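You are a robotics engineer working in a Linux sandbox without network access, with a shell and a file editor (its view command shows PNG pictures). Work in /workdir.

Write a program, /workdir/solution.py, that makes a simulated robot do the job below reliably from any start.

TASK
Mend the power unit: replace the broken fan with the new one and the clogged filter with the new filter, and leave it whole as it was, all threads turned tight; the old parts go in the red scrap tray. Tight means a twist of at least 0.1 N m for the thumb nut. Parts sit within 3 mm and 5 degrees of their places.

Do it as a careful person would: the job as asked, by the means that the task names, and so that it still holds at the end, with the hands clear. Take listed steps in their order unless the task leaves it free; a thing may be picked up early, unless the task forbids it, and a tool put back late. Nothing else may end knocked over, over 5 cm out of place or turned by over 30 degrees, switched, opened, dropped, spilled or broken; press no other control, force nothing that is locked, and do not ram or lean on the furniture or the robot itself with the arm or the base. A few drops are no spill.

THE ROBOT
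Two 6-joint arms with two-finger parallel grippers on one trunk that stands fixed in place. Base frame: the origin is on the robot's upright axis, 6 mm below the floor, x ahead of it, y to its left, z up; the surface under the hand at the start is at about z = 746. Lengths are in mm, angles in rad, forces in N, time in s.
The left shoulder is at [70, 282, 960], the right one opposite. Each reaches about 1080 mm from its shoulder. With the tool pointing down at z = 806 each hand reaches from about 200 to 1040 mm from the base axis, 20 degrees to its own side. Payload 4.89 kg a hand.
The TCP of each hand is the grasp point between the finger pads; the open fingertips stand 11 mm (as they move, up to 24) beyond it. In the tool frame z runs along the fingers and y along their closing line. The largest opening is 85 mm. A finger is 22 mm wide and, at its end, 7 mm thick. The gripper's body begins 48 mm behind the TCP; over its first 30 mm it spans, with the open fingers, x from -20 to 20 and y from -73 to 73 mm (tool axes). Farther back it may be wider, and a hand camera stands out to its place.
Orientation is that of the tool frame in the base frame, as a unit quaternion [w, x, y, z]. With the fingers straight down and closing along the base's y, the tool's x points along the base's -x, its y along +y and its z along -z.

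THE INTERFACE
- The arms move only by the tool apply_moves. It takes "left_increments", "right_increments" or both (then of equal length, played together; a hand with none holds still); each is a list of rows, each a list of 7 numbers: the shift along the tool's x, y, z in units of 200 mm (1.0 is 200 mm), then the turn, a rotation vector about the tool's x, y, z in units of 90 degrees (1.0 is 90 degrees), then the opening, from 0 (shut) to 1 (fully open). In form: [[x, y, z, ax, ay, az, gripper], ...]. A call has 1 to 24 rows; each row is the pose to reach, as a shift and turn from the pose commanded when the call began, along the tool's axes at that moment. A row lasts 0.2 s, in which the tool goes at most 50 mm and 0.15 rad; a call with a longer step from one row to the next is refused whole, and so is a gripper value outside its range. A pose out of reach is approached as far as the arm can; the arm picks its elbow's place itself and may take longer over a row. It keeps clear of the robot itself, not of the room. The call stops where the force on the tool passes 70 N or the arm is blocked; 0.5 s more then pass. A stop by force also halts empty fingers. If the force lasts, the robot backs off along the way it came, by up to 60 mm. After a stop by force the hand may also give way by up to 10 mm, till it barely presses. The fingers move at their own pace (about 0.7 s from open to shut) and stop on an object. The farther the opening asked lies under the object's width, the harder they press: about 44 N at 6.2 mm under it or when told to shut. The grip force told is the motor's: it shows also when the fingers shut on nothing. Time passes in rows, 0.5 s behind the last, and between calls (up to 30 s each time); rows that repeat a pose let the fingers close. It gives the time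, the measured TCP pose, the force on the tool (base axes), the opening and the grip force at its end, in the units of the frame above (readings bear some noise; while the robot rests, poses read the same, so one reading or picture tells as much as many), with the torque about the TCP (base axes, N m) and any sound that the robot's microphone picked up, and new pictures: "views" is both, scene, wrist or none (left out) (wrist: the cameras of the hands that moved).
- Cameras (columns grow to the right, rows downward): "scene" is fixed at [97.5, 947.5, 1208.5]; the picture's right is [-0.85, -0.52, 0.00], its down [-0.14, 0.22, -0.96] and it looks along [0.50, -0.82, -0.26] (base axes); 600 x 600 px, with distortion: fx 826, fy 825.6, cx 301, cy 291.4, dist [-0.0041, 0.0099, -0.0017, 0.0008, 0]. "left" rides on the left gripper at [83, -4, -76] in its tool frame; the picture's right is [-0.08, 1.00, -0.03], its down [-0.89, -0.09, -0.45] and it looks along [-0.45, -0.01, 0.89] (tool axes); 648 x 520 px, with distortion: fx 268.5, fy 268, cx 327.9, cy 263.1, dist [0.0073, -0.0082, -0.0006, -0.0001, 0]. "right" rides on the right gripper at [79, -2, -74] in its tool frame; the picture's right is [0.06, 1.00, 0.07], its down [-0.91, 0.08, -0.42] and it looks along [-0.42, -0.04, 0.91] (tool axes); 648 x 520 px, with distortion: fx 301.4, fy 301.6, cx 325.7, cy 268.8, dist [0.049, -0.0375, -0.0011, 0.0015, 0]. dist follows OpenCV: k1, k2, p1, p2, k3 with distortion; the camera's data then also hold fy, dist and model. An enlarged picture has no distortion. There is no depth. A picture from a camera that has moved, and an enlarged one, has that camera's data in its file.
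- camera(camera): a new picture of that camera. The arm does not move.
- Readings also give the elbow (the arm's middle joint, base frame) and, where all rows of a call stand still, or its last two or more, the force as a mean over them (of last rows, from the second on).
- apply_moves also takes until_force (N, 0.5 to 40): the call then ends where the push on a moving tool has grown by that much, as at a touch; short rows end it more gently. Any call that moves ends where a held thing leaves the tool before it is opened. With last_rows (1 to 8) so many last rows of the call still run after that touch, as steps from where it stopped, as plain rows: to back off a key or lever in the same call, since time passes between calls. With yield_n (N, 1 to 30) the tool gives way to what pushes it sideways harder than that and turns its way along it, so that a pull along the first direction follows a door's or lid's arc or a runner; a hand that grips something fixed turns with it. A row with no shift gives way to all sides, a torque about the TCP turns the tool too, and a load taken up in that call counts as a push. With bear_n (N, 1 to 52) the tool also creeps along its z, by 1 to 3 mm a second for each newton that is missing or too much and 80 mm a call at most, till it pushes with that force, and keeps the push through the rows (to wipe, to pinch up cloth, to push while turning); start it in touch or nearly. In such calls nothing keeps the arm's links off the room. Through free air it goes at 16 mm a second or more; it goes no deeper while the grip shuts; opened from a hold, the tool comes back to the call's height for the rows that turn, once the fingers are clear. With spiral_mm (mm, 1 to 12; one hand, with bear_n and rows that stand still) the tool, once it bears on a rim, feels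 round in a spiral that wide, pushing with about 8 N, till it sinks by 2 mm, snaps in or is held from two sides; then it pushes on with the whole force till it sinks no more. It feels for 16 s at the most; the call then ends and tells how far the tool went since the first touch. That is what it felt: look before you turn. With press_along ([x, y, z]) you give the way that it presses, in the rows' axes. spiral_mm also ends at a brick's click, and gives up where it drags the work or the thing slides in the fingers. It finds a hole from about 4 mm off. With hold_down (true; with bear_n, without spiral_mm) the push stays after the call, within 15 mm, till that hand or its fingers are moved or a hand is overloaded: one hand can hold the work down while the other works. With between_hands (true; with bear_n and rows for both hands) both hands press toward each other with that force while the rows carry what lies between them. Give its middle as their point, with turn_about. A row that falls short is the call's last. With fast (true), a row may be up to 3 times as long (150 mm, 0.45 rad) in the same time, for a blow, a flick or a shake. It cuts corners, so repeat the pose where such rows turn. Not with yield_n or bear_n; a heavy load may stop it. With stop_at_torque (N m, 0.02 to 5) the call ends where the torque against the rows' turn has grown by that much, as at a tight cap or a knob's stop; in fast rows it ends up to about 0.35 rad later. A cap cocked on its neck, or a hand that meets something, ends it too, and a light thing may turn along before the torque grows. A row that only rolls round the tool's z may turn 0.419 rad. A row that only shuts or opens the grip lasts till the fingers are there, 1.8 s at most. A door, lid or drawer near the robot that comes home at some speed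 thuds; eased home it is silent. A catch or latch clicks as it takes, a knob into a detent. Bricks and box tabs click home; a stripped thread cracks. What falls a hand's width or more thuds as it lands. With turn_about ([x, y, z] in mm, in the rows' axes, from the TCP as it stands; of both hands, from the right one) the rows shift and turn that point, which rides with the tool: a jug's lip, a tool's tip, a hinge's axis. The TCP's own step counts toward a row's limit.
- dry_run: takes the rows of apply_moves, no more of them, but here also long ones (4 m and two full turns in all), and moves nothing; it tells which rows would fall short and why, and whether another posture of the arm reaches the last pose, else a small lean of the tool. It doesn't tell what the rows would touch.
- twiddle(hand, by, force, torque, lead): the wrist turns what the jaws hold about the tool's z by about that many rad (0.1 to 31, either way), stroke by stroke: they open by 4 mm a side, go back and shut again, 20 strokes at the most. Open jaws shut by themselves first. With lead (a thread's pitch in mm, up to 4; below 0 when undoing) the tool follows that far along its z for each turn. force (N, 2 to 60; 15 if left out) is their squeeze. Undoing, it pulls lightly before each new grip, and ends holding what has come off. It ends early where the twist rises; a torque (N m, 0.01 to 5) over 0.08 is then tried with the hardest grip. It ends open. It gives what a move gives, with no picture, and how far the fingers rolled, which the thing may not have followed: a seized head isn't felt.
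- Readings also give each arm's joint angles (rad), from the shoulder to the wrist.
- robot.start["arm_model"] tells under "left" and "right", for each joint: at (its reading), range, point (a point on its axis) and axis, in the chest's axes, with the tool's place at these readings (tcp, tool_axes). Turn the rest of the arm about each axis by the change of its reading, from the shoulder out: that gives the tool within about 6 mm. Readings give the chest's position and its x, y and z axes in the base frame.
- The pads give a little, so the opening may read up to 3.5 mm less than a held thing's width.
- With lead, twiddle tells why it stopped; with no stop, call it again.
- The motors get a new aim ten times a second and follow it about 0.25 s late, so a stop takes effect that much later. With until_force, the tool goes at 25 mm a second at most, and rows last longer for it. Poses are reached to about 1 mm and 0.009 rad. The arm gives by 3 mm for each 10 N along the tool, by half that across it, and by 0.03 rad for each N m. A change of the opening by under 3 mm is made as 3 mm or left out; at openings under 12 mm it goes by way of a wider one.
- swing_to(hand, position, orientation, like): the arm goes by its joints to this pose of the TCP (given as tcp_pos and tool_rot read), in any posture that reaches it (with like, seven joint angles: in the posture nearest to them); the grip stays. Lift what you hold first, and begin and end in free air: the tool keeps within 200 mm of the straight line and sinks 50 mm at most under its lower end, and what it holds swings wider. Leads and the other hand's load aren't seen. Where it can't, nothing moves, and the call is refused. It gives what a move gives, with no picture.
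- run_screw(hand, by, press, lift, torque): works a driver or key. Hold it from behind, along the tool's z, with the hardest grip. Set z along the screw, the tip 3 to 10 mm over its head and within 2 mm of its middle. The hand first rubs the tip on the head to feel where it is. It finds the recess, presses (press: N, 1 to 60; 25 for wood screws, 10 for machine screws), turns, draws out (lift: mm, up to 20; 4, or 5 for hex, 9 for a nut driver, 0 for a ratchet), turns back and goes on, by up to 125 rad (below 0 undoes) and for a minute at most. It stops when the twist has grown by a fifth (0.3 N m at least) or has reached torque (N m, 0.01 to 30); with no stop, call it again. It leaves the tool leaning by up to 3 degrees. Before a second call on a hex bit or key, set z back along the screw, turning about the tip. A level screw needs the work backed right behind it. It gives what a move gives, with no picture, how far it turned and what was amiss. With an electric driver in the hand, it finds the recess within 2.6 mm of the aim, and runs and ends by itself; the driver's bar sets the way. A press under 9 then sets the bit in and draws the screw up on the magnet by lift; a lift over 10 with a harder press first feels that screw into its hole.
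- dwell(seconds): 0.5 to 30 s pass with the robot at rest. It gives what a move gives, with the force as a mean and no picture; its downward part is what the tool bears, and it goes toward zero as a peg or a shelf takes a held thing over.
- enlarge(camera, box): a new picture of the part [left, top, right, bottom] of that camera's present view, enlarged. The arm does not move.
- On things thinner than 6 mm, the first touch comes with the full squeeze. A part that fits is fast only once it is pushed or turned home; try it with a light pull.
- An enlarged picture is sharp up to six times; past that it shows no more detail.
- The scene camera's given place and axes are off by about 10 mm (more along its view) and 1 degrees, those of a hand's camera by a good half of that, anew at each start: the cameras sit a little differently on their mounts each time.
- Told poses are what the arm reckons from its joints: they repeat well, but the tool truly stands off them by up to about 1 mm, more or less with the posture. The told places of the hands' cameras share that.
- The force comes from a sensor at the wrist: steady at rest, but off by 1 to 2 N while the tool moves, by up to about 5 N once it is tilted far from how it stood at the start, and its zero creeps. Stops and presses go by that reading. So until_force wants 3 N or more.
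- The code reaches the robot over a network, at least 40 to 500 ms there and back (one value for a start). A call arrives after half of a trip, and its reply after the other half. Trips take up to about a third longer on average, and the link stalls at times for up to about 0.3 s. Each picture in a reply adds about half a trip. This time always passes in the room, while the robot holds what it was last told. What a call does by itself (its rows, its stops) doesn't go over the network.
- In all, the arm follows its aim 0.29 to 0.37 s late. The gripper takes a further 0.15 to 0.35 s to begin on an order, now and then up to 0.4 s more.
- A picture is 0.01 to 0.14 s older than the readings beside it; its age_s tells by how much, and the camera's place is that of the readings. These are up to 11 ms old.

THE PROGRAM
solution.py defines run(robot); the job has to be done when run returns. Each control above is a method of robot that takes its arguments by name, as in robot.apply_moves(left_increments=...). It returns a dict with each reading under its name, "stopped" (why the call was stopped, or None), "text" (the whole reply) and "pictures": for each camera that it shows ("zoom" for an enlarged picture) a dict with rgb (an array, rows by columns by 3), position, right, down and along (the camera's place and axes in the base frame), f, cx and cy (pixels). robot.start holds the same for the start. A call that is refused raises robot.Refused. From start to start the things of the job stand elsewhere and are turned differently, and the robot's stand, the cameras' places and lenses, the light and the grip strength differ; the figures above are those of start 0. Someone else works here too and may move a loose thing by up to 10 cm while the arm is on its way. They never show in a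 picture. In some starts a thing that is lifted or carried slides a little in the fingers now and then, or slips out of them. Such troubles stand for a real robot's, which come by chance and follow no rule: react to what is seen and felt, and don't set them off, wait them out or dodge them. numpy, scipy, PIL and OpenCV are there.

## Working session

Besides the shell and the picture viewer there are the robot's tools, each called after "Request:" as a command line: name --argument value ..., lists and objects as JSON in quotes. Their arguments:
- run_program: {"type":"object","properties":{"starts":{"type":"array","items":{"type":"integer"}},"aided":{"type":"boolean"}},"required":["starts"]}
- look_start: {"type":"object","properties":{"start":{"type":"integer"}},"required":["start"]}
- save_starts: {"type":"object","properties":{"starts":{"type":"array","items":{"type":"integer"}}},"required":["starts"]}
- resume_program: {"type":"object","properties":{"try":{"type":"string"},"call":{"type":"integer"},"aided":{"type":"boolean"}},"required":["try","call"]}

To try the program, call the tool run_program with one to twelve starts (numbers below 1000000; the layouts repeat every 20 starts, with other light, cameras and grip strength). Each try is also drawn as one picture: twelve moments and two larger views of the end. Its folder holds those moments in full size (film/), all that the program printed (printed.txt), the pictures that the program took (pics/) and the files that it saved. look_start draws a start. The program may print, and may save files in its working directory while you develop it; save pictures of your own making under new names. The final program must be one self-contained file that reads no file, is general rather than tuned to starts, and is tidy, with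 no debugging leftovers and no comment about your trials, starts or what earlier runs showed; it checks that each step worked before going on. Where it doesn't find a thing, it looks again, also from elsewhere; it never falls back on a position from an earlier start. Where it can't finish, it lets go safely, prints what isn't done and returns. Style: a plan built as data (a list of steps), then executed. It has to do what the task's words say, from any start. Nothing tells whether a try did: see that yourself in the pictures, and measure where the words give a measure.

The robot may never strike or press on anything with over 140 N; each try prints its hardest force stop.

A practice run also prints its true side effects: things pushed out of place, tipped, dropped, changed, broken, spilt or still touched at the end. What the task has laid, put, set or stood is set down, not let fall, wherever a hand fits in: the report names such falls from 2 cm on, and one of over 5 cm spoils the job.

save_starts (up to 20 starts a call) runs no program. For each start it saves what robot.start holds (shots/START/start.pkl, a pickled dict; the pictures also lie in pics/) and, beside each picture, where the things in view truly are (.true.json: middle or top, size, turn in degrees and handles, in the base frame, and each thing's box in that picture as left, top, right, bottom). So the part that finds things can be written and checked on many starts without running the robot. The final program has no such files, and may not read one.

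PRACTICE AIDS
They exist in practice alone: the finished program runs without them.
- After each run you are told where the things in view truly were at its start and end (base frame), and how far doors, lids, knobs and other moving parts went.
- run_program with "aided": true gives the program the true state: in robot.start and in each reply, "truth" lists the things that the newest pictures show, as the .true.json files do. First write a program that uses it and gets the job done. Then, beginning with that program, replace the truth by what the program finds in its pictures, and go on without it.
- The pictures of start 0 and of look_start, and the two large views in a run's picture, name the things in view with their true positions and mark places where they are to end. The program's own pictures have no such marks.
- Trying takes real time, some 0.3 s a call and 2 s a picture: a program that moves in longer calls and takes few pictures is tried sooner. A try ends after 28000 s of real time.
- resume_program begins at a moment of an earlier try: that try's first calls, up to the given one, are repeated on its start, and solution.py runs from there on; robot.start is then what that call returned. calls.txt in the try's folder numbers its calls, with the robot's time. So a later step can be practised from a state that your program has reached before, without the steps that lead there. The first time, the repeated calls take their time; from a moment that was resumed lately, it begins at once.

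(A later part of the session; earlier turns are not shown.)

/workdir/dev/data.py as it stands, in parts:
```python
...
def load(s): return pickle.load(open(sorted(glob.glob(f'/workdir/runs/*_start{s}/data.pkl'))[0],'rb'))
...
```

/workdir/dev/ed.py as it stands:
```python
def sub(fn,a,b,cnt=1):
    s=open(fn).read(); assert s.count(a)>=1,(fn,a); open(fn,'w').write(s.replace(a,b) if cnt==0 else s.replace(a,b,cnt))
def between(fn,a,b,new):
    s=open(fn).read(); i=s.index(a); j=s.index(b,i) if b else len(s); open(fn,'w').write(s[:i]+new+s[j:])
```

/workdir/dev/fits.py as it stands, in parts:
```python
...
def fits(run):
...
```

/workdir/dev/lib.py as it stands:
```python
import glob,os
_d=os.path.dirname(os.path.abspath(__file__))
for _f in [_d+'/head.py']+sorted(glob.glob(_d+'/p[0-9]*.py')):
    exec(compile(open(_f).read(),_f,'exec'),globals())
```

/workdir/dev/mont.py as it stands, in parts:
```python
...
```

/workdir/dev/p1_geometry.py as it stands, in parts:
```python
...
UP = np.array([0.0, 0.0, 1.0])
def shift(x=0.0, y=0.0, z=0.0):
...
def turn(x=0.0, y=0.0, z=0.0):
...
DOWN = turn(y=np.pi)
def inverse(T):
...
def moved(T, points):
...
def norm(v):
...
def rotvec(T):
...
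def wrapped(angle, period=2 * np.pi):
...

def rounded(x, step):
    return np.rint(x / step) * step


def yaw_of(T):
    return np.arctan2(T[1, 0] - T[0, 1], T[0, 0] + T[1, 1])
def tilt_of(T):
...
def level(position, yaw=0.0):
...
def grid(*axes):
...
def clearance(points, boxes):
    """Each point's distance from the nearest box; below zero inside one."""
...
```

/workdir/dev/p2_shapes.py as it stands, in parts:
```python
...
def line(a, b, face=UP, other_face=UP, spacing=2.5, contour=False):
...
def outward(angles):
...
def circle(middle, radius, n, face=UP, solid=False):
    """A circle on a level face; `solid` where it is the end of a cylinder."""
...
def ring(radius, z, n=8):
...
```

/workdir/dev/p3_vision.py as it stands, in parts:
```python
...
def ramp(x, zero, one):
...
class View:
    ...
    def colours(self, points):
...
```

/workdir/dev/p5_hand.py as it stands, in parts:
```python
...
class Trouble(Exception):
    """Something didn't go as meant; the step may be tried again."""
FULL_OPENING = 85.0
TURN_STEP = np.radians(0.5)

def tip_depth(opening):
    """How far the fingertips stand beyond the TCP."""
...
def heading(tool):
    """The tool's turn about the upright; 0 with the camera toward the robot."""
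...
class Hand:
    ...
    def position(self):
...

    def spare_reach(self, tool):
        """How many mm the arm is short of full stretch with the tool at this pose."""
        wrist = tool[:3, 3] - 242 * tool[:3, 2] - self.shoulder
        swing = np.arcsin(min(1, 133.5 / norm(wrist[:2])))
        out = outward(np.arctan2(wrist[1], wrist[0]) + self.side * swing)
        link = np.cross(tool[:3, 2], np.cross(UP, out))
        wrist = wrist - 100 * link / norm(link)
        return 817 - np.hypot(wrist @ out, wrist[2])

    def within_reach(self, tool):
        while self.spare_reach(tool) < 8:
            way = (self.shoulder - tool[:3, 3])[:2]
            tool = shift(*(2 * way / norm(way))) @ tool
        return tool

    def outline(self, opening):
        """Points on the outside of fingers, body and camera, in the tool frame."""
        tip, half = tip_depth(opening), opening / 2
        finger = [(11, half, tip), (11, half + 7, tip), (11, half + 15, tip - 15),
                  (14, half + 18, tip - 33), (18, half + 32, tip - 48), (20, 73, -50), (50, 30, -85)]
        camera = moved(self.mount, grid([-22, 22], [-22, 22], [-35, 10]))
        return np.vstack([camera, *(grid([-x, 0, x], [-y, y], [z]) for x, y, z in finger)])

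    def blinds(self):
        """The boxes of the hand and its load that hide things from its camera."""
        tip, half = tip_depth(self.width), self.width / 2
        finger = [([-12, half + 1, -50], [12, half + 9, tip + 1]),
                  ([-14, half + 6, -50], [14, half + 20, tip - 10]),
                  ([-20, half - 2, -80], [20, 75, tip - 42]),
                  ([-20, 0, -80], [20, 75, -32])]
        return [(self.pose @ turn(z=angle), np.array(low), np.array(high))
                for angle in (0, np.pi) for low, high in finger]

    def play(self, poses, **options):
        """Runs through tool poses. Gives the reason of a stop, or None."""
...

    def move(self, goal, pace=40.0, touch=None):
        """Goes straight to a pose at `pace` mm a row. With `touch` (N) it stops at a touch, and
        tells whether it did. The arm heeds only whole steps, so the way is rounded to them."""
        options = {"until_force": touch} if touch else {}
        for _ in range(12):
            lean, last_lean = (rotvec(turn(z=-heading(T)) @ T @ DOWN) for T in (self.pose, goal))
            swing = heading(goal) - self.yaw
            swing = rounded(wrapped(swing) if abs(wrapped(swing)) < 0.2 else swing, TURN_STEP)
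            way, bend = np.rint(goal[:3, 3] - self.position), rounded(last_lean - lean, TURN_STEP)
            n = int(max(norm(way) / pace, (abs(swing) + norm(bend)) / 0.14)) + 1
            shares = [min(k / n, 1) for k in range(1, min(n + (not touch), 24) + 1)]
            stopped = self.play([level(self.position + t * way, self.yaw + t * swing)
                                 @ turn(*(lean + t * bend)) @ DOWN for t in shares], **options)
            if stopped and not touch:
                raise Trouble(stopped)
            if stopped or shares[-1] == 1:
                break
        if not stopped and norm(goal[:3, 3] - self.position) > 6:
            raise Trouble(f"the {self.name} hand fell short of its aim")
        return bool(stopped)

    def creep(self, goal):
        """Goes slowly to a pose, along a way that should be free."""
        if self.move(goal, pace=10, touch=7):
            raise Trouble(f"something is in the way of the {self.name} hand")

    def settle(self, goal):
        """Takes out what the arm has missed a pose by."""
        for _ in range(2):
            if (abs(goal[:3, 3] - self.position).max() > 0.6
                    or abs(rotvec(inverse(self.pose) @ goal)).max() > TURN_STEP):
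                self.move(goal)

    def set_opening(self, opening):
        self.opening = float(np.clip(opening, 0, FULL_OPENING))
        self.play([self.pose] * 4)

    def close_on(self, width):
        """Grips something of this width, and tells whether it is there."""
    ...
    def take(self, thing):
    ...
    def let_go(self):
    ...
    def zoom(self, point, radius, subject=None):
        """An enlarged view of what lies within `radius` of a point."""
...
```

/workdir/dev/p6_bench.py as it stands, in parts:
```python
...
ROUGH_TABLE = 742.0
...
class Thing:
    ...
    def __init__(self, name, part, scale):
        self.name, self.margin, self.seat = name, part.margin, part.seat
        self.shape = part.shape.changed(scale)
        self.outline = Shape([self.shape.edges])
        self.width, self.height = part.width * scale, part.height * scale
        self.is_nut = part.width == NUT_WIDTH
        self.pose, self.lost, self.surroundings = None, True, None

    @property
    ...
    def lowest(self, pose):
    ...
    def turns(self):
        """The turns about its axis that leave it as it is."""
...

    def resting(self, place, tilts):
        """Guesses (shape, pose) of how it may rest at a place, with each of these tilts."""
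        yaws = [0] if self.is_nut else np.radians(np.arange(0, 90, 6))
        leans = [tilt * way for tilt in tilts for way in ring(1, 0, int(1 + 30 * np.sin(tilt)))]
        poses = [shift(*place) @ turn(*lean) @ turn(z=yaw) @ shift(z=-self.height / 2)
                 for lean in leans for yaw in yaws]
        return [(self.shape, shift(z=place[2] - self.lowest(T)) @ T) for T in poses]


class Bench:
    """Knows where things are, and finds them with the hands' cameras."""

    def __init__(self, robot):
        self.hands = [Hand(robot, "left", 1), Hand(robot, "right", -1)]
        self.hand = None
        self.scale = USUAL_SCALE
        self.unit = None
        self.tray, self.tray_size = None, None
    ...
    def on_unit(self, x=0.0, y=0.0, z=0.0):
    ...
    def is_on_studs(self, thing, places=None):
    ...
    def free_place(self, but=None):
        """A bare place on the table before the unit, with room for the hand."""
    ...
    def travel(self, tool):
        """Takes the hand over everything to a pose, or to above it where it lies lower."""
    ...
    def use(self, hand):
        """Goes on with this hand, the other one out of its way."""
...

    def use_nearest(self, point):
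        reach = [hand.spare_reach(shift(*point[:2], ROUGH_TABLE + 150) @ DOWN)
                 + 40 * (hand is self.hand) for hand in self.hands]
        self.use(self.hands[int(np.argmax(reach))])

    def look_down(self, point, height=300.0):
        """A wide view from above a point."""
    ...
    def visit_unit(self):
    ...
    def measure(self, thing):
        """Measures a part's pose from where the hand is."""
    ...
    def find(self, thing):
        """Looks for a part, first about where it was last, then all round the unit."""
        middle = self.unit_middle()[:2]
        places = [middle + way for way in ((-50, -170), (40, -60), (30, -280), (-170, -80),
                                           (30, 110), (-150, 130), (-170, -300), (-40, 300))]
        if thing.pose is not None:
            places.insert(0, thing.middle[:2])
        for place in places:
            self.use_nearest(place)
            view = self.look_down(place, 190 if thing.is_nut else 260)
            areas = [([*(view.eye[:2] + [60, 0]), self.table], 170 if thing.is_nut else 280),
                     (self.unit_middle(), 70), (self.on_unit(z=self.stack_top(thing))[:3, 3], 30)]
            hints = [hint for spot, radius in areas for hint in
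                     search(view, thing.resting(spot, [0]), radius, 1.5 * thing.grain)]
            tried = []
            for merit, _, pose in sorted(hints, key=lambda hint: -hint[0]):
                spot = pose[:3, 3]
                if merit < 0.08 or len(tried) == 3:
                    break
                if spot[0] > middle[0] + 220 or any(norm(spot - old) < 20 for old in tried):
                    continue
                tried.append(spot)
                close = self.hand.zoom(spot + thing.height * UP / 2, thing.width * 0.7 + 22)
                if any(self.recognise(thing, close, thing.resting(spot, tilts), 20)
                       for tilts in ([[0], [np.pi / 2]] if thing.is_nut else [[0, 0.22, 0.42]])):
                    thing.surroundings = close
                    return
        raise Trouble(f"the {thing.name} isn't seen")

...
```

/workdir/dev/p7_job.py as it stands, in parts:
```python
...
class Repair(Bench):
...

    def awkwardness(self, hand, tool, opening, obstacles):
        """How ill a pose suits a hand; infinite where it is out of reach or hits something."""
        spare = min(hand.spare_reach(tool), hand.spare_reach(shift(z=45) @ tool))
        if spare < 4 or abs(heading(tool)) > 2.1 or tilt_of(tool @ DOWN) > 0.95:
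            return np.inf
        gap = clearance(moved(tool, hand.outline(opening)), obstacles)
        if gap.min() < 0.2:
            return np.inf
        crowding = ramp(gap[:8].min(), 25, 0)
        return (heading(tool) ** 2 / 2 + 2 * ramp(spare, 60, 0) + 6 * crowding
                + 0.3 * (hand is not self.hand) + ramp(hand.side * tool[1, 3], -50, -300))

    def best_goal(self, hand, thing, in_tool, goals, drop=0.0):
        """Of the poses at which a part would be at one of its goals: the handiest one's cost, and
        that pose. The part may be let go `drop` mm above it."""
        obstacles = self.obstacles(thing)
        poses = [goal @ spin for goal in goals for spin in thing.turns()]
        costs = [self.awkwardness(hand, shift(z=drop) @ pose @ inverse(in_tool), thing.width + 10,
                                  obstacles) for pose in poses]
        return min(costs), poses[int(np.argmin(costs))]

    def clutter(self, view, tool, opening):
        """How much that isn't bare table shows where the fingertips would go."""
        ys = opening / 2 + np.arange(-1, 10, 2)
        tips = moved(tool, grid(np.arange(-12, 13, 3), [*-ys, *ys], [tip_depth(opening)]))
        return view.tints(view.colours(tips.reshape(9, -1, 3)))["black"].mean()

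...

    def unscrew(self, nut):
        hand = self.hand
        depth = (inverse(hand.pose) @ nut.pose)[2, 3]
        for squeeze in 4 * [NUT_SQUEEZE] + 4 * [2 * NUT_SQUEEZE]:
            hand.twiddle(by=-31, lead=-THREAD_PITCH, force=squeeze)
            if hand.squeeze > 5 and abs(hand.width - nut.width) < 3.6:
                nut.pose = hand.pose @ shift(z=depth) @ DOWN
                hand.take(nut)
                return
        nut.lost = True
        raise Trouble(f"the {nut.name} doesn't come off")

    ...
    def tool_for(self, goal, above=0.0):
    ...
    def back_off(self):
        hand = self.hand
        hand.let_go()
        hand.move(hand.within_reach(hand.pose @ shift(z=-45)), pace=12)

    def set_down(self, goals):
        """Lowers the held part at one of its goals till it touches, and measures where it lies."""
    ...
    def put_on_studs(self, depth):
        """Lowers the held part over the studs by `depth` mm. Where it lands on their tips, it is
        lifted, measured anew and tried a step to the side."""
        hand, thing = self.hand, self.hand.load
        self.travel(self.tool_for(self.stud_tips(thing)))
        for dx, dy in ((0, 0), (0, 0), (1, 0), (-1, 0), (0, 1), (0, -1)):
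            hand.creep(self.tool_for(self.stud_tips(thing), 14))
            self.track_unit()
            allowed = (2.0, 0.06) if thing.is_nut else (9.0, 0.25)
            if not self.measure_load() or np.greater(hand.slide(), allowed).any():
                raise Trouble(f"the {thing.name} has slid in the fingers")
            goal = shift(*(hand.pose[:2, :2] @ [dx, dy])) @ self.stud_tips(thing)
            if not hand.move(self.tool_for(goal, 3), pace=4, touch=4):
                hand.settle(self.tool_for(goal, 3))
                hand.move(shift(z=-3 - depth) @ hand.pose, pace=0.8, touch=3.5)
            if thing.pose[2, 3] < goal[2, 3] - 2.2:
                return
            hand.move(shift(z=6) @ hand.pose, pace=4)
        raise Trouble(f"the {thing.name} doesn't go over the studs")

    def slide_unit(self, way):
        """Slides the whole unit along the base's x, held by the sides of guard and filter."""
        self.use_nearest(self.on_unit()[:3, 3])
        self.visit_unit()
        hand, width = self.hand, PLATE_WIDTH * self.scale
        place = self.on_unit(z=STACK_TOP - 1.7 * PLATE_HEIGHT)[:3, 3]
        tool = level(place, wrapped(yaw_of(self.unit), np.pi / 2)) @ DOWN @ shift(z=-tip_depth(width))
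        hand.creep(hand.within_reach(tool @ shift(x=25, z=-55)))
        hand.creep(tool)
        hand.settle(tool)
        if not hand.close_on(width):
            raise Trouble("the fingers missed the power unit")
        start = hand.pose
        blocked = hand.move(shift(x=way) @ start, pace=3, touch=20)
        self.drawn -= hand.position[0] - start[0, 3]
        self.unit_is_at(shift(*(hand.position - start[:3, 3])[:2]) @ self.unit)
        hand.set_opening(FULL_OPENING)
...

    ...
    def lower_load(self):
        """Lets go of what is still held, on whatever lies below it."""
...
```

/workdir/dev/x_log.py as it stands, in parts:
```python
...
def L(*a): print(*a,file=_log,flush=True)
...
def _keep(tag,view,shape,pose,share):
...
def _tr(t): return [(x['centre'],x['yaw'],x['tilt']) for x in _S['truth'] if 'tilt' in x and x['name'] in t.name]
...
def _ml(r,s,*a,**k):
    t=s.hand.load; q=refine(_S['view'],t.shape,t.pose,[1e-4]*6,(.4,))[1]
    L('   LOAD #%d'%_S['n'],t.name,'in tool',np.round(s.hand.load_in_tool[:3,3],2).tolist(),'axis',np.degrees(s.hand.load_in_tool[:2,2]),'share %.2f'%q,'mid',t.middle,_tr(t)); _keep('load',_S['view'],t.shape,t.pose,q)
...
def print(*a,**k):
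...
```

```bash
cd /workdir; python3 - <<'E'
import pickle,numpy as np,cv2
from scipy.spatial.transform import Rotation as Rot
np.set_printoptions(precision=2,suppress=True,linewidth=200)
rec=pickle.load(open('runs/011_start120/rec.pkl','rb'))
W=np.full((900,1200,3),255,np.uint8)
for c,t in enumerate('abcd'):
    r=[x for x in rec if x[0]==t]
    e=np.array([x[3]-x[1] for x in r]); a=np.degrees([Rot.from_matrix(x[4]@x[2].T).as_rotvec() for x in r])
    print(t,e.mean(0),e.std(0),a.mean(0),a.std(0))
    for x in r:
        m=x[3]-[500,50,900]; q=x[1]-[500,50,900]+e.mean(0)
        f=lambda v:(int(c*300+150+v[0]*60),int(150+v[1]*60))
        cv2.line(W,f(q),f(m),(200,200,200),1); cv2.circle(W,f(m),3,(0,0,255),-1)
        R0=rec[0][2]; m=np.degrees(Rot.from_matrix(x[4]@R0.T).as_rotvec()); q=np.degrees(Rot.from_matrix(x[2]@R0.T).as_rotvec())+a.mean(0)
        f=lambda v:(int(c*300+150+v[0]*120),int(450+v[1]*120))
        cv2.line(W,f(q),f(m),(200,200,200),1); cv2.circle(W,f(m),3,(255,0,0),-1)
        d=x[3]-x[1]; cv2.circle(W,(int(c*300+150+d[0]*80),int(750+d[1]*80)),3,(0,128,0),-1)
cv2.imwrite('/tmp/m.png',W)
E
```

```text
a [-0.23 -0.06 -0.06] [0.31 0.32 0.28] [-0.12 -0.11  0.1 ] [0. 0. 0.]
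b [-0.33  0.28 -0.33] [0.28 0.26 0.33] [-0.12 -0.11  0.1 ] [0. 0. 0.]
c [-0.22  0.03 -0.14] [0.31 0.35 0.23] [0.08 0.03 0.05] [0.14 0.13 0.14]
d [-0.27  0.06 -0.35] [0.32 0.23 0.27] [-0.01 -0.18 -0.01] [0.01 0.08 0.15]
```

View /tmp/m.png

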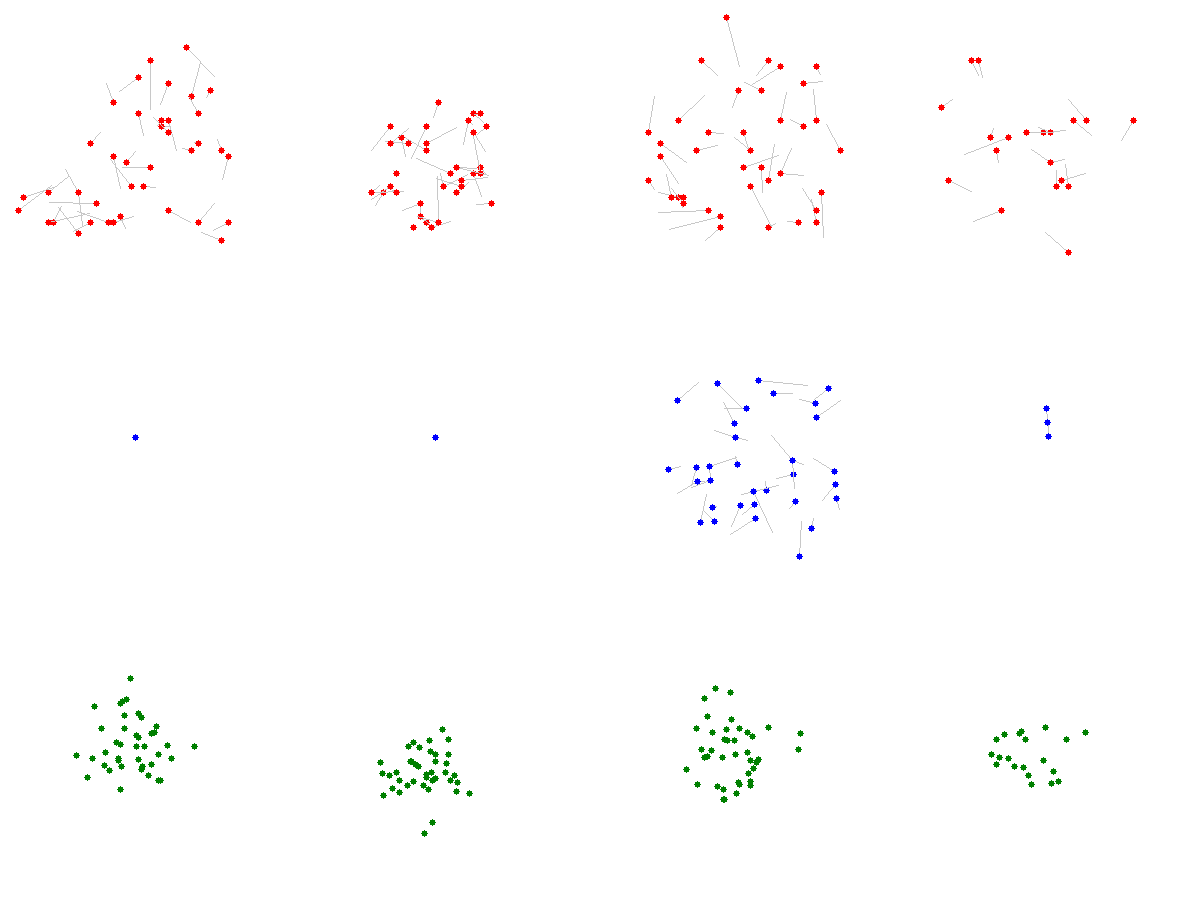

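```bash
cd /workdir; python3 dev/mont.py /tmp/m.png 3 .66 runs/010_start126/fit_0244.jpg runs/010_start121/fit_0303.jpg runs/010_start128/fit_0245.jpg runs/010_start126/fit_0243.jpg runs/010_start123/fit_0210.jpg runs/010_start127/fit_0177.jpg; grep -A12 "#279" runs/010_start132/log.txt | grep "SEEN\|FIT"; grep "SEEN near" runs/010_start132/log.txt | tail -3;  awk '/slipped/{f=1} f' runs/010_start127/log.txt | grep "SEEN\|FIT" | head -8; grep -A28 "STEP fit the new fan" runs/010_start127/log.txt | cut -c1-170 | sed -n 5,22p
```

```text
   FIT #285 find_unit<recover [573.8  50.3 738.1] y-101.6 t0.1 share 0.95 like 0.51
   FIT #287 track_unit<visit_unit<recover [574.   50.4 738.2] y-101.6 t0.0 share 0.96 like 0.53
   SEEN near thumb nut [465.4 -20.5 746.3] [465.4 -20.5 738.6] y2.2 t0.0 [([465.0, -20.0, 747.0], 87.0, 0), ([590.0, 26.0, 844.0], -145.0, 0)]
   SEEN near thumb nut [465.2 -20.2 746.3] [465.2 -20.2 738.6] y1.0 t0.0 [([465.0, -20.0, 747.0], 87.0, 0), ([590.0, 26.0, 844.0], -145.0, 0)]
   SEEN near thumb nut [558.4  75.5 843.9] [558.4  75.5 836.2] y-100.6 t0.0 [([558.0, 75.0, 844.0], -146.0, 0), ([590.0, 27.0, 844.0], -145.0, 0)]
   FIT #265 find_unit<recover [574.9 219.3 737.4] y-62.5 t0.4 share 0.97 like 0.47
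   FIT #267 track_unit<visit_unit<recover [574.8 219.2 737.1] y-62.5 t0.0 share 0.99 like 0.52
   FIT #274 recognise<find<located [469.  271.5 740.4] y0.2 t4.1 share 0.53 like 0.41
   NOT SEEN near thumb nut [([471.0, 273.0, 744.0], 114.0, 90), ([600.0, 212.0, 834.0], 140.0, 0)]
   FIT #274 recognise<find<located [476.9 275.1 745.4] y-1.5 t90.3 share 0.95 like 0.54
   SEEN near thumb nut [470.9 272.3 744.5] [477.3 275.2 744.5] y-1.5 t90.3 [([471.0, 273.0, 744.0], 114.0, 90), ([600.0, 212.0, 834.0], 140.0, 0)]
   FIT #277 find_unit<recover [575.  219.5 737.3] y-62.5 t0.5 share 0.97 like 0.47
   FIT #279 track_unit<visit_unit<recover [574.7 219.2 737.1] y-62.5 t0.0 share 0.99 like 0.52
   SEEN new fan [450.3 111.6 746.5] [450.3 111.6 737.1] y73.2 t0.0 [([450.0, 112.0, 747.0], -17.0, 0)]
#169 t621 l move<creep<reach_for [450.3 111.8 785.7] y-16.7 t0.0 F [-0.1  0.2 -0.1] w 59.2 0.0 
#170 t623 l move<reach_for<fetch [450.1 112.1 763. ] y-16.7 t0.0 F [-0.1  0.4 -0.1] w 59.2 0.1 
#171 t625 l set_opening<close_on<fetch [450.1 112.1 763.2] y-16.7 t0.0 F [-0.2  0.2  0. ] w 47.3 24.7 
#172 t627 l move<fetch<mount [450.  112.1 774.3] y-16.7 t0.0 F [-0.3  0.3 -1. ] w 47.3 24.2 
#173 t629 l move<rise<travel [450.3 111.9 886.8] y-16.7 t0.0 F [-0.2  0.1 -1.3] w 47.3 24.1 
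#174 t631 l move<travel<put_on_studs [575.6 219.1 885.3] y27.7 t0.2 F [-0.5  0.  -0.5] w 47.3 24.2 
#175 t632 l move<creep<put_on_studs [574.4 218.6 875.3] y27.7 t0.2 F [-0.2  0.2 -0.3] w 47.3 24.6 
   FIT #176 track_unit<put_on_studs<mount [574.6 219.1 737.1] y-62.5 t0.0 share 0.96 like 0.41
   FIT #177 measure_load<put_on_studs<mount [574.4 219.2 844.7] y117.7 t0.8 share 0.90 like 0.48
   LOAD #177 new fan in tool [-0.26, 0.37, 30.64] axis [0.7 0. ] share 0.90 mid [574.3 219.1 854.1] [([574.0, 219.0, 854.0], 28.0, 1)]
#178 t635 l move<put_on_studs<mount [574.3 218.8 869.6] y27.7 t0.9 F [-0.1  0.5 -0.3] w 47.3 24.3 
#179 t636 l move<settle<put_on_studs [574.8 218.2 868.2] y27.7 t1.3 F [-0.2  0.4 -0.3] w 47.3 23.9 
#180 t638 l move<settle<put_on_studs [574.8 219.4 869.2] y27.7 t0.7 F [-0.2 -0.3 -0.7] w 47.3 24.5 
#181 t641 l move<put_on_studs<mount [574.7 219.6 861.9] y27.7 t0.7 F [-0.4  0.2 -0.5] w 47.3 24.4 
#182 t646 l move<mount [574.9 220.  823.7] y27.7 t0.7 F [0.  0.  0.2] w 47.3 24.5 stopped in row 21 (left hand): TOUCH
#183 t648 l set_opening<let_go<back_off [574.9 220.  823.7] y27.7 t0.7 F [-0.1  0.2  0. ] w 57.1 0.0 
#184 t650 l move<back_off<mount [574.6 219.8 869. ] y27.7 t0.7 F [-0.4  0.3 -0.8] w 57.1 0.1 
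```

View /tmp/m.png

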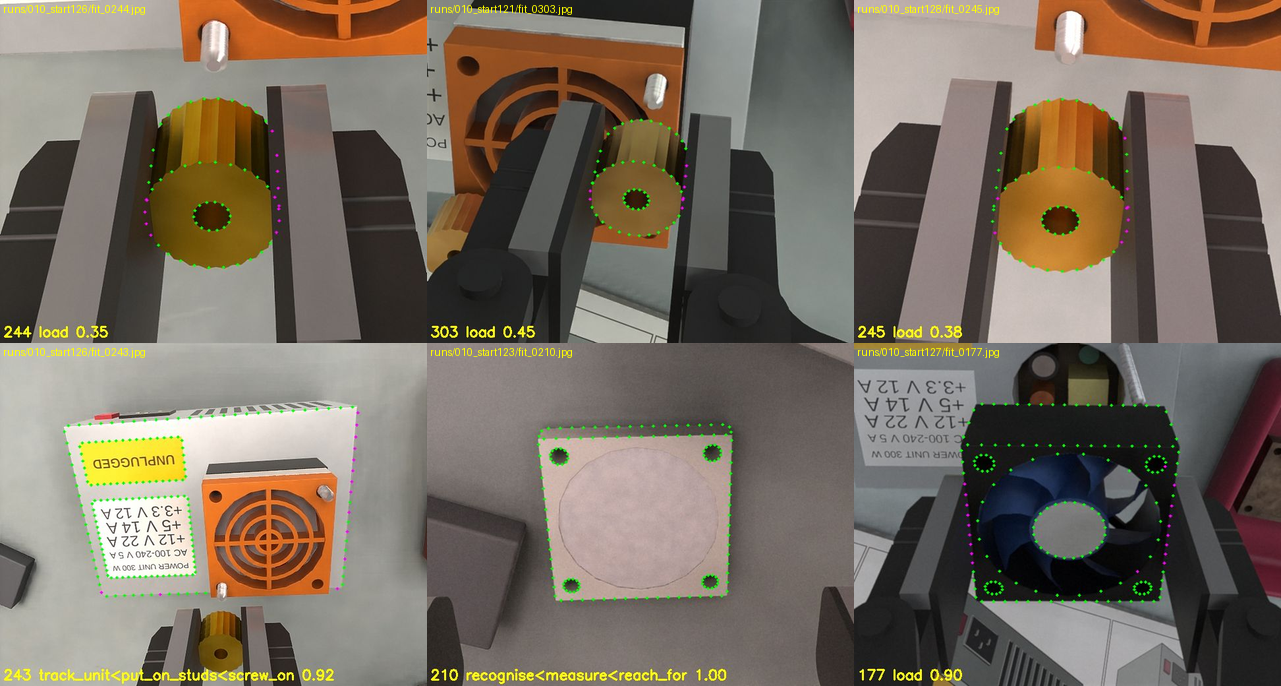

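```bash
cd /workdir
cd dev; python3 - <<'E'
from ed import *
f='p5_hand.py'
between(f,'    def spare_reach','    def within_reach','''    def wrist(self, tool):
        """Where the forearm ends with the tool at this pose: how far out and up from the shoulder."""
        wrist = tool[:3, 3] - 242 * tool[:3, 2] - self.shoulder
        swing = np.arcsin(min(1, 133.5 / norm(wrist[:2])))
        out = outward(np.arctan2(wrist[1], wrist[0]) + self.side * swing)
        link = np.cross(tool[:3, 2], np.cross(UP, out))
        wrist = wrist - 100 * link / norm(link)
        return wrist @ out, wrist[2]

    def spare_reach(self, tool):
        """How many mm the arm is short of full stretch with the tool at this pose."""
        return 817 - np.hypot(*self.wrist(tool))

''')
between(f,'    def outline','    def blinds','''    def outline(self, opening):
        """Points on the outside of the fingers, and on that of body and camera, in the tool frame."""
        tip, half = tip_depth(opening), opening / 2
        profile = np.array([(11, half, tip), (11, half + 7, tip), (11, half + 15, tip - 15),
                            (14, half + 18, tip - 33), (18, half + 32, tip - 48), (20, 73, -50)])
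        sections = np.linspace(profile[:-1], profile[1:], 3, endpoint=False).reshape(-1, 1, 3)
        fingers = (sections * grid([-1, 0, 1], [-1, 1], [1])).reshape(-1, 3)
        body = [grid([-20, 20], [-73, 0, 73], [-50, -78]), *(ring(45, z) for z in range(-285, -84, 40)),
                moved(self.mount @ self.correction, grid([-22, 0, 22], [-22, 0, 22], [-35, 10]))]
        return fingers, np.vstack(body)

''')
sub(f,'([-12, half + 1, -50]','([-12, half - 0.3, -50]')
between(f,'    def move(self','    def creep','''    def move(self, goal, pace=40.0, touch=None):
        """Goes straight to a pose at `pace` mm a row. With `touch` (N) it stops at a touch, and
        tells whether it did. A small step to the side is taken first: it comes out truer so."""
        options = {"until_force": touch} if touch else {}
        for _ in range(12):
            lean, last_lean = (rotvec(turn(z=-heading(T)) @ T @ DOWN) for T in (self.pose, goal))
            way, swing, bend = goal[:3, 3] - self.position, heading(goal) - self.yaw, last_lean - lean
            if abs(wrapped(swing)) < 0.2:
                swing = wrapped(swing)
            if np.hypot(swing, norm(bend)) < SMALLEST_TURN:
                swing, bend = 0.0, 0 * bend
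            side = way * [1, 1, 0] * (norm(way[:2]) < 2.5)
            n = int(max(norm(way) / pace, (abs(swing) + norm(bend)) / 0.14)) + 1
            shares = [min(k / n, 1) for k in range(1, min(n + (not touch), 24) + 1)]
            stopped = self.play([level(self.position + side + t * (way - side), self.yaw + t * swing)
                                 @ turn(*(lean + t * bend)) @ DOWN for t in shares], **options)
            if stopped and not touch:
                raise Trouble(stopped)
            if stopped or shares[-1] == 1:
                break
        if not stopped and norm(goal[:3, 3] - self.position) > 6:
            raise Trouble(f"the {self.name} hand fell short of its aim")
        return bool(stopped)

''')
between(f,'    def settle','    def set_opening','')
sub(f,'TURN_STEP = np.radians(0.5)','SMALLEST_TURN = 0.008')
sub('p1_geometry.py','def rounded(x, step):\n    return np.rint(x / step) * step\n\n\n','')
f='p6_bench.py'
between(f,'    def resting','class Bench','''    def rested(self, place, attitude):
        """Its pose with this attitude, its middle over a place and its lowest point on it."""
        pose = shift(*place) @ attitude @ shift(z=-self.height / 2)
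        return shift(z=place[2] - self.lowest(pose)) @ pose

    def guesses(self, place, tilts):
        """Guesses (shape, pose) of how it may rest at a place, with each of these tilts."""
        attitudes = []
        for tilt in tilts:
            on_edge = 0.5 < tilt < np.pi - 0.5
            spins = [0] if self.is_nut or on_edge else np.radians(np.arange(0, 90, 6))
            ways = 60 if on_edge else int(1.01 + 30 * np.sin(tilt))
            attitudes += [turn(z=2 * np.pi * k / ways) @ turn(y=tilt) @ turn(z=spin)
                          for k in range(ways) for spin in spins]
        return [(self.shape, self.rested(place, attitude)) for attitude in attitudes]


''')
sub(f,'thing.resting(','thing.guesses(',0)
sub(f,'''        self.pose, self.lost, self.surroundings = None, True, None
''','''        self.pose, self.lost = None, True
        self.surroundings, self.blocked_grips = None, []
''')
sub(f,'''    def use_nearest(self, point):
        reach = [hand.spare_reach(shift(*point[:2], ROUGH_TABLE + 150) @ DOWN)
                 + 40 * (hand is self.hand) for hand in self.hands]''','''    def use_nearest(self, point, loyalty=40):
        reach = [hand.spare_reach(shift(*point[:2], ROUGH_TABLE + 150) @ DOWN)
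                 + loyalty * (hand is self.hand) for hand in self.hands]''')
f='p7_job.py'
between(f,'    def awkwardness','    def best_goal','''    def awkwardness(self, hand, tool, opening, obstacles):
        """How ill a pose suits a hand; infinite where it is out of reach or hits something."""
        spare = min(hand.spare_reach(tool), hand.spare_reach(shift(z=45) @ tool))
        forearm = hand.shoulder[2] + hand.wrist(tool)[1] - self.table
        if spare < 4 or forearm < 125 or abs(heading(tool)) > 2.1 or tilt_of(tool @ DOWN) > 1.12:
            return np.inf
        fingers, body = (clearance(moved(tool, points), obstacles).min()
                         for points in hand.outline(opening))
        if fingers < 0.2 or body < 2:
            return np.inf
        return (heading(tool) ** 2 / 2 + 2 * ramp(spare, 60, 0) + 6 * ramp(body, 25, 0)
                + 5 * ramp(tool[0, 2], -0.3, -0.9) + ramp(hand.side * tool[1, 3], -50, -300)
                + 0.3 * (hand is not self.hand))

''')
between(f,'    def clutter','    def unscrew','''    def clutter(self, thing, tool, opening):
        """How likely the fingertips are to meet something unknown beside a part."""
        blocked = sum(abs(tool[:3, 1] @ old[:3, 1]) > 0.9 and norm((tool - old)[:3, 3]) < 20
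                      for old in thing.blocked_grips)
        view = thing.surroundings
        if not view:
            return blocked
        ys = opening / 2 + np.arange(0, 9, 2)
        tips = moved(tool, grid(np.arange(-12, 13, 3), [*-ys, *ys], [tip_depth(opening)]))
        ground = np.median(view.colours(thing.middle + ring(opening / 2 + 16, 0, 40)), 0)
        return blocked + 3 * (norm(view.colours(tips) - ground) > 0.27 * norm(ground)).mean()

    def grips(self, thing):
        """Poses of the tool in an upright part's frame that hold it from above, with their costs."""
        return [(25 * abs(pitch), spin @ shift(z=thing.margin + 11 * abs(np.sin(pitch)))
                 @ turn(y=pitch) @ DOWN @ shift(z=-tip_depth(thing.width)))
                for pitch in (0, -0.15, 0.15, -0.3, 0.3, -0.5, 0.5) for spin in thing.turns()]

    def turning_grips(self, thing, goal):
        """Grips of a fallen part, as deep as the table allows where it lies and at its goal."""
        spins = thing.turns()
        if thing.is_nut:
            spins = [turn(z=np.arctan2(*thing.pose[2, 1::-1])) @ spin for spin in spins]
        grips = []
        for spin, pitch in product(spins, np.radians(np.arange(-180, 180, 15))):
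            grip, depths = shift(z=thing.height / 2) @ spin @ turn(y=pitch) @ DOWN, [8.0]
            for pose, gap in ((thing.pose, 1.2), (goal, -3.5 if thing.is_nut else 0.0)):
                across, sideways, along, middle = (pose @ grip)[2]
                if along > -0.45 or abs(sideways) > 0.3:
                    break
                depths.append((middle - thing.lowest(pose) - gap - 11 * abs(across)) / -along)
            else:
                cost = 2 * tilt_of(thing.pose @ grip @ DOWN)
                grips.append((cost, grip @ shift(z=min(depths) - tip_depth(thing.width))))
        return grips

    def choose_grip(self, thing, goals, grips, drop=0.0):
        """The hand and the grip that suit both where a part is and where it goes, or None."""
        obstacles, opening, best, least = self.obstacles(thing), thing.width + 12, None, np.inf
        for (cost, grip), hand in product(grips, self.hands):
            if cost < least:
                tool = thing.pose @ grip
                cost += self.awkwardness(hand, tool, opening, obstacles)
            if cost < least:
                cost += 8 * self.clutter(thing, tool, opening)
                cost += self.best_goal(hand, thing, inverse(grip), goals, drop)[0]
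            if cost < least:
                best, least = (hand, grip), cost
        return best

    # ------------------------------------------------ picking up and setting down

    def reach_for(self, thing, hand, grip):
        """Brings the open fingers round a part."""
        self.use(hand)
        if self.is_on_studs(thing):
            self.visit_unit()
        hand.opening = min(thing.width + 24, FULL_OPENING)
        planned = thing.pose
        self.travel(planned @ grip @ shift(z=-45))
        hand.creep(hand.within_reach(planned @ grip @ shift(z=-45)))
        self.measure(thing)
        if thing.is_nut:
            thing.pose = thing.pose @ turn(z=yaw_of(inverse(thing.pose) @ planned))
        tool = thing.pose @ grip
        hand.opening = thing.width + 12
        touched = (hand.move(tool @ shift(z=-thing.height - 12), pace=10, touch=6)
                   or hand.move(tool @ shift(z=-5), pace=3, touch=5)
                   or hand.move(tool, pace=1.5, touch=4))
        if touched and norm(hand.position - tool[:3, 3]) > 1.5:
            thing.blocked_grips.append(tool)
            raise Trouble(f"something is in the way of the fingers at the {thing.name}")

    def pick_up(self, thing, choice):
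        """Takes a part from where it is, off its stud or thread too, and lifts it clear."""
        if not choice:
            thing.lost = True
            raise Trouble(f"no hand can get at the {thing.name}")
        self.reach_for(thing, *choice)
        hand, mounted = self.hand, self.is_on_studs(thing)
        if mounted and thing.is_nut:
            self.unscrew(thing)
        elif hand.close_on(thing.width):
            hand.take(thing)
        else:
            thing.lost = True
            raise Trouble(f"the fingers missed the {thing.name}")
        thing.surroundings, thing.blocked_grips = None, []
        clear = self.on_unit(z=STUD_TOP)[2, 3] + 5 - thing.pose[2, 3] if mounted else 12
        if hand.move(shift(z=max(clear, 3)) @ hand.pose, pace=4, touch=8):
            raise Trouble(f"the {thing.name} is caught on something")

    def stand_up(self, thing):
        """Turns a fallen part upright, by a quarter turn at a time. Where no hand can do that,
        the part is first laid on a free place, its top toward the robot."""
        for _ in range(5):
            quarters = int(np.ceil((tilt_of(thing.pose) - 0.25) / (np.pi / 2)))
            if tilt_of(thing.pose) < 0.55:
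                return
            for left, yaws in ((quarters - 1, np.arange(12) * np.pi / 6), (quarters, [2, np.pi, -2])):
                goals = [thing.rested(self.free_place(thing), turn(z=yaw) @ turn(y=left * np.pi / 2))
                         for yaw in (yaws if left else yaws[:3])]
                choice = self.choose_grip(thing, goals, self.turning_grips(thing, goals[0]), 5)
                if choice:
                    break
            self.pick_up(thing, choice)
            self.set_down(goals)
        raise Trouble(f"the {thing.name} doesn't come upright")

    def fetch(self, thing, goals):
        self.stand_up(thing)
        self.pick_up(thing, self.choose_grip(thing, goals, self.grips(thing)))

''')
sub(f,'''            if not hand.move(self.tool_for(goal, 3), pace=4, touch=4):
                hand.settle(self.tool_for(goal, 3))
                hand.move(shift(z=-3 - depth) @ hand.pose, pace=0.8, touch=3.5)
''','''            for above, pace in ((9, 1.5), (4, 1.5), (-depth, 0.8)):
                if hand.move(self.tool_for(goal, above), pace=pace, touch=3.5):
                    break
''')
sub(f,'self.use_nearest(self.on_unit()[:3, 3])','self.use_nearest(self.on_unit()[:3, 3], loyalty=0)')
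sub(f,'''        hand.creep(tool)
        hand.settle(tool)
''','''        hand.creep(tool)
''')
sub(f,'''        hand.let_go()
        hand.settle(level([*self.on_unit(*nut.seat)[:2, 3], hand.position[2]], heading(hand.pose)) @ DOWN)
''','''        centred = level([*self.on_unit(*nut.seat)[:2, 3], hand.position[2]], heading(hand.pose)) @ DOWN
        if norm(centred[:3, 3] - hand.position) > 0.8 or tilt_of(hand.pose @ DOWN) > 0.015:
            self.back_off()
            hand.creep(shift(z=20) @ centred)
            hand.creep(centred)
''')
E
cat > x_flip.py <<'E'
# experiment: turn parts over and take pictures of them
def _flip(job,name):
    t=job.things[name]; real=Bench.measure, Bench.measure_load
    Bench.measure=lambda s,t:_keep('m',s.hand.zoom(t.middle,t.width*.7+12),t.shape,t.pose,0); Bench.measure_load=lambda s:True
    F=shift(z=t.height/2)@turn(y=np.pi)@shift(z=-t.height/2)
    t.pose=t.pose@F
    try: job.stand_up(t)
    except Trouble as e: print('flip',name,e); job.lower_load()
    t.pose=t.pose@F
    for hgt in (190,260):
        job.look_down(t.middle,hgt); _keep('far',job.hand.zoom(t.middle,t.width*.7+22),t.shape,t.pose,0); L('TRUTH',name,_tr(t))
    Bench.measure,Bench.measure_load=real
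PLAN=PLAN[:1]+[('flip',_flip,'new fan'),PLAN[2],('flip',_flip,'near thumb nut'),PLAN[3],PLAN[4],('flip',_flip,'fan guard'),('flip',_flip,'new filter')]
E
sed -i 's/t.pose,\[1e-4\]\*6,(.4,))/t.pose,np.eye(6)*1e9,(.4,))/' x_log.py; ./build.sh x_log.py x_flip.py
```

```text
1615 /workdir/solution.py
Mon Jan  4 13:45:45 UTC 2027
```

Request:
run_program --starts '[141,135]' --aided true

```text
start 141: the program ran to its end; ended at 807 s after 255 calls; force stops 0; side effects: none; picture: runs/012_start141/film.png
truly, at the start (base frame, mm): new fan middle [680.0, -201.0, 741.0], turned 22.0 degrees; new filter middle [574.0, -182.0, 735.0], turned -107.0 degrees; fan guard middle [601.0, 16.0, 817.0], turned -85.0 degrees; thumb nut middle [580.0, 33.0, 828.0], turned -85.0 degrees; thumb nut middle [621.0, -1.0, 829.0], turned -136.0 degrees; broken fan middle [601.0, 16.0, 796.0], turned -85.0 degrees; clogged filter middle [601.0, 16.0, 809.0], turned -85.0 degrees; red scrap tray top [598.0, 180.0, 735.0], turned 46.0 degrees; red scrap tray middle [598.0, 180.0, 744.0], turned -134.0 degrees; blue plug middle [749.0, 351.0, 736.0], turned -78.0 degrees; blue data lead middle [701.0, 428.0, 734.0]; filter rest middle [546.0, -228.0, 737.0], turned -93.0 degrees; leaflet middle [834.0, 71.0, 856.0], turned -105.0 degrees; vented power unit middle [602.0, -6.0, 780.0], turned -85.0 degrees; blue plug middle [822.0, 478.0, 736.0], turned -86.0 degrees
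truly, at the end (base frame, mm): 
flip new fan the right hand fell short of its aim
flip near thumb nut the near thumb nut slipped out of the fingers
take off the far thumb nut: the far thumb nut doesn't come to rest at its place
flip fan guard the fan guard slipped out of the fingers
flip new filter the new filter slipped out of the fingers
The power unit is mended.

start 135: the program ran to its end; ended at 777 s after 278 calls; force stops 0; side effects: none; picture: runs/012_start135/film.png
truly, at the start (base frame, mm): new fan middle [629.0, -345.0, 749.0], turned -57.0 degrees; new filter middle [530.0, -132.0, 744.0], turned -124.0 degrees; fan guard middle [654.0, -42.0, 826.0], turned -107.0 degrees; thumb nut middle [641.0, -18.0, 837.0], turned 158.0 degrees; thumb nut middle [666.0, -65.0, 838.0], turned 168.0 degrees; broken fan middle [654.0, -42.0, 805.0], turned -107.0 degrees; clogged filter middle [654.0, -42.0, 818.0], turned -107.0 degrees; red scrap tray top [657.0, 118.0, 744.0], turned 69.0 degrees; filter rest middle [475.0, -160.0, 746.0], turned -84.0 degrees; red scrap tray middle [657.0, 118.0, 753.0], turned -111.0 degrees; vented power unit middle [646.0, -63.0, 789.0], turned -107.0 degrees
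truly, at the end (base frame, mm): 
flip new fan something is in the way of the right hand
flip near thumb nut the near thumb nut doesn't come upright
flip fan guard the fan guard slipped out of the fingers
flip new filter the fingers missed the new filter
The power unit is mended.
```

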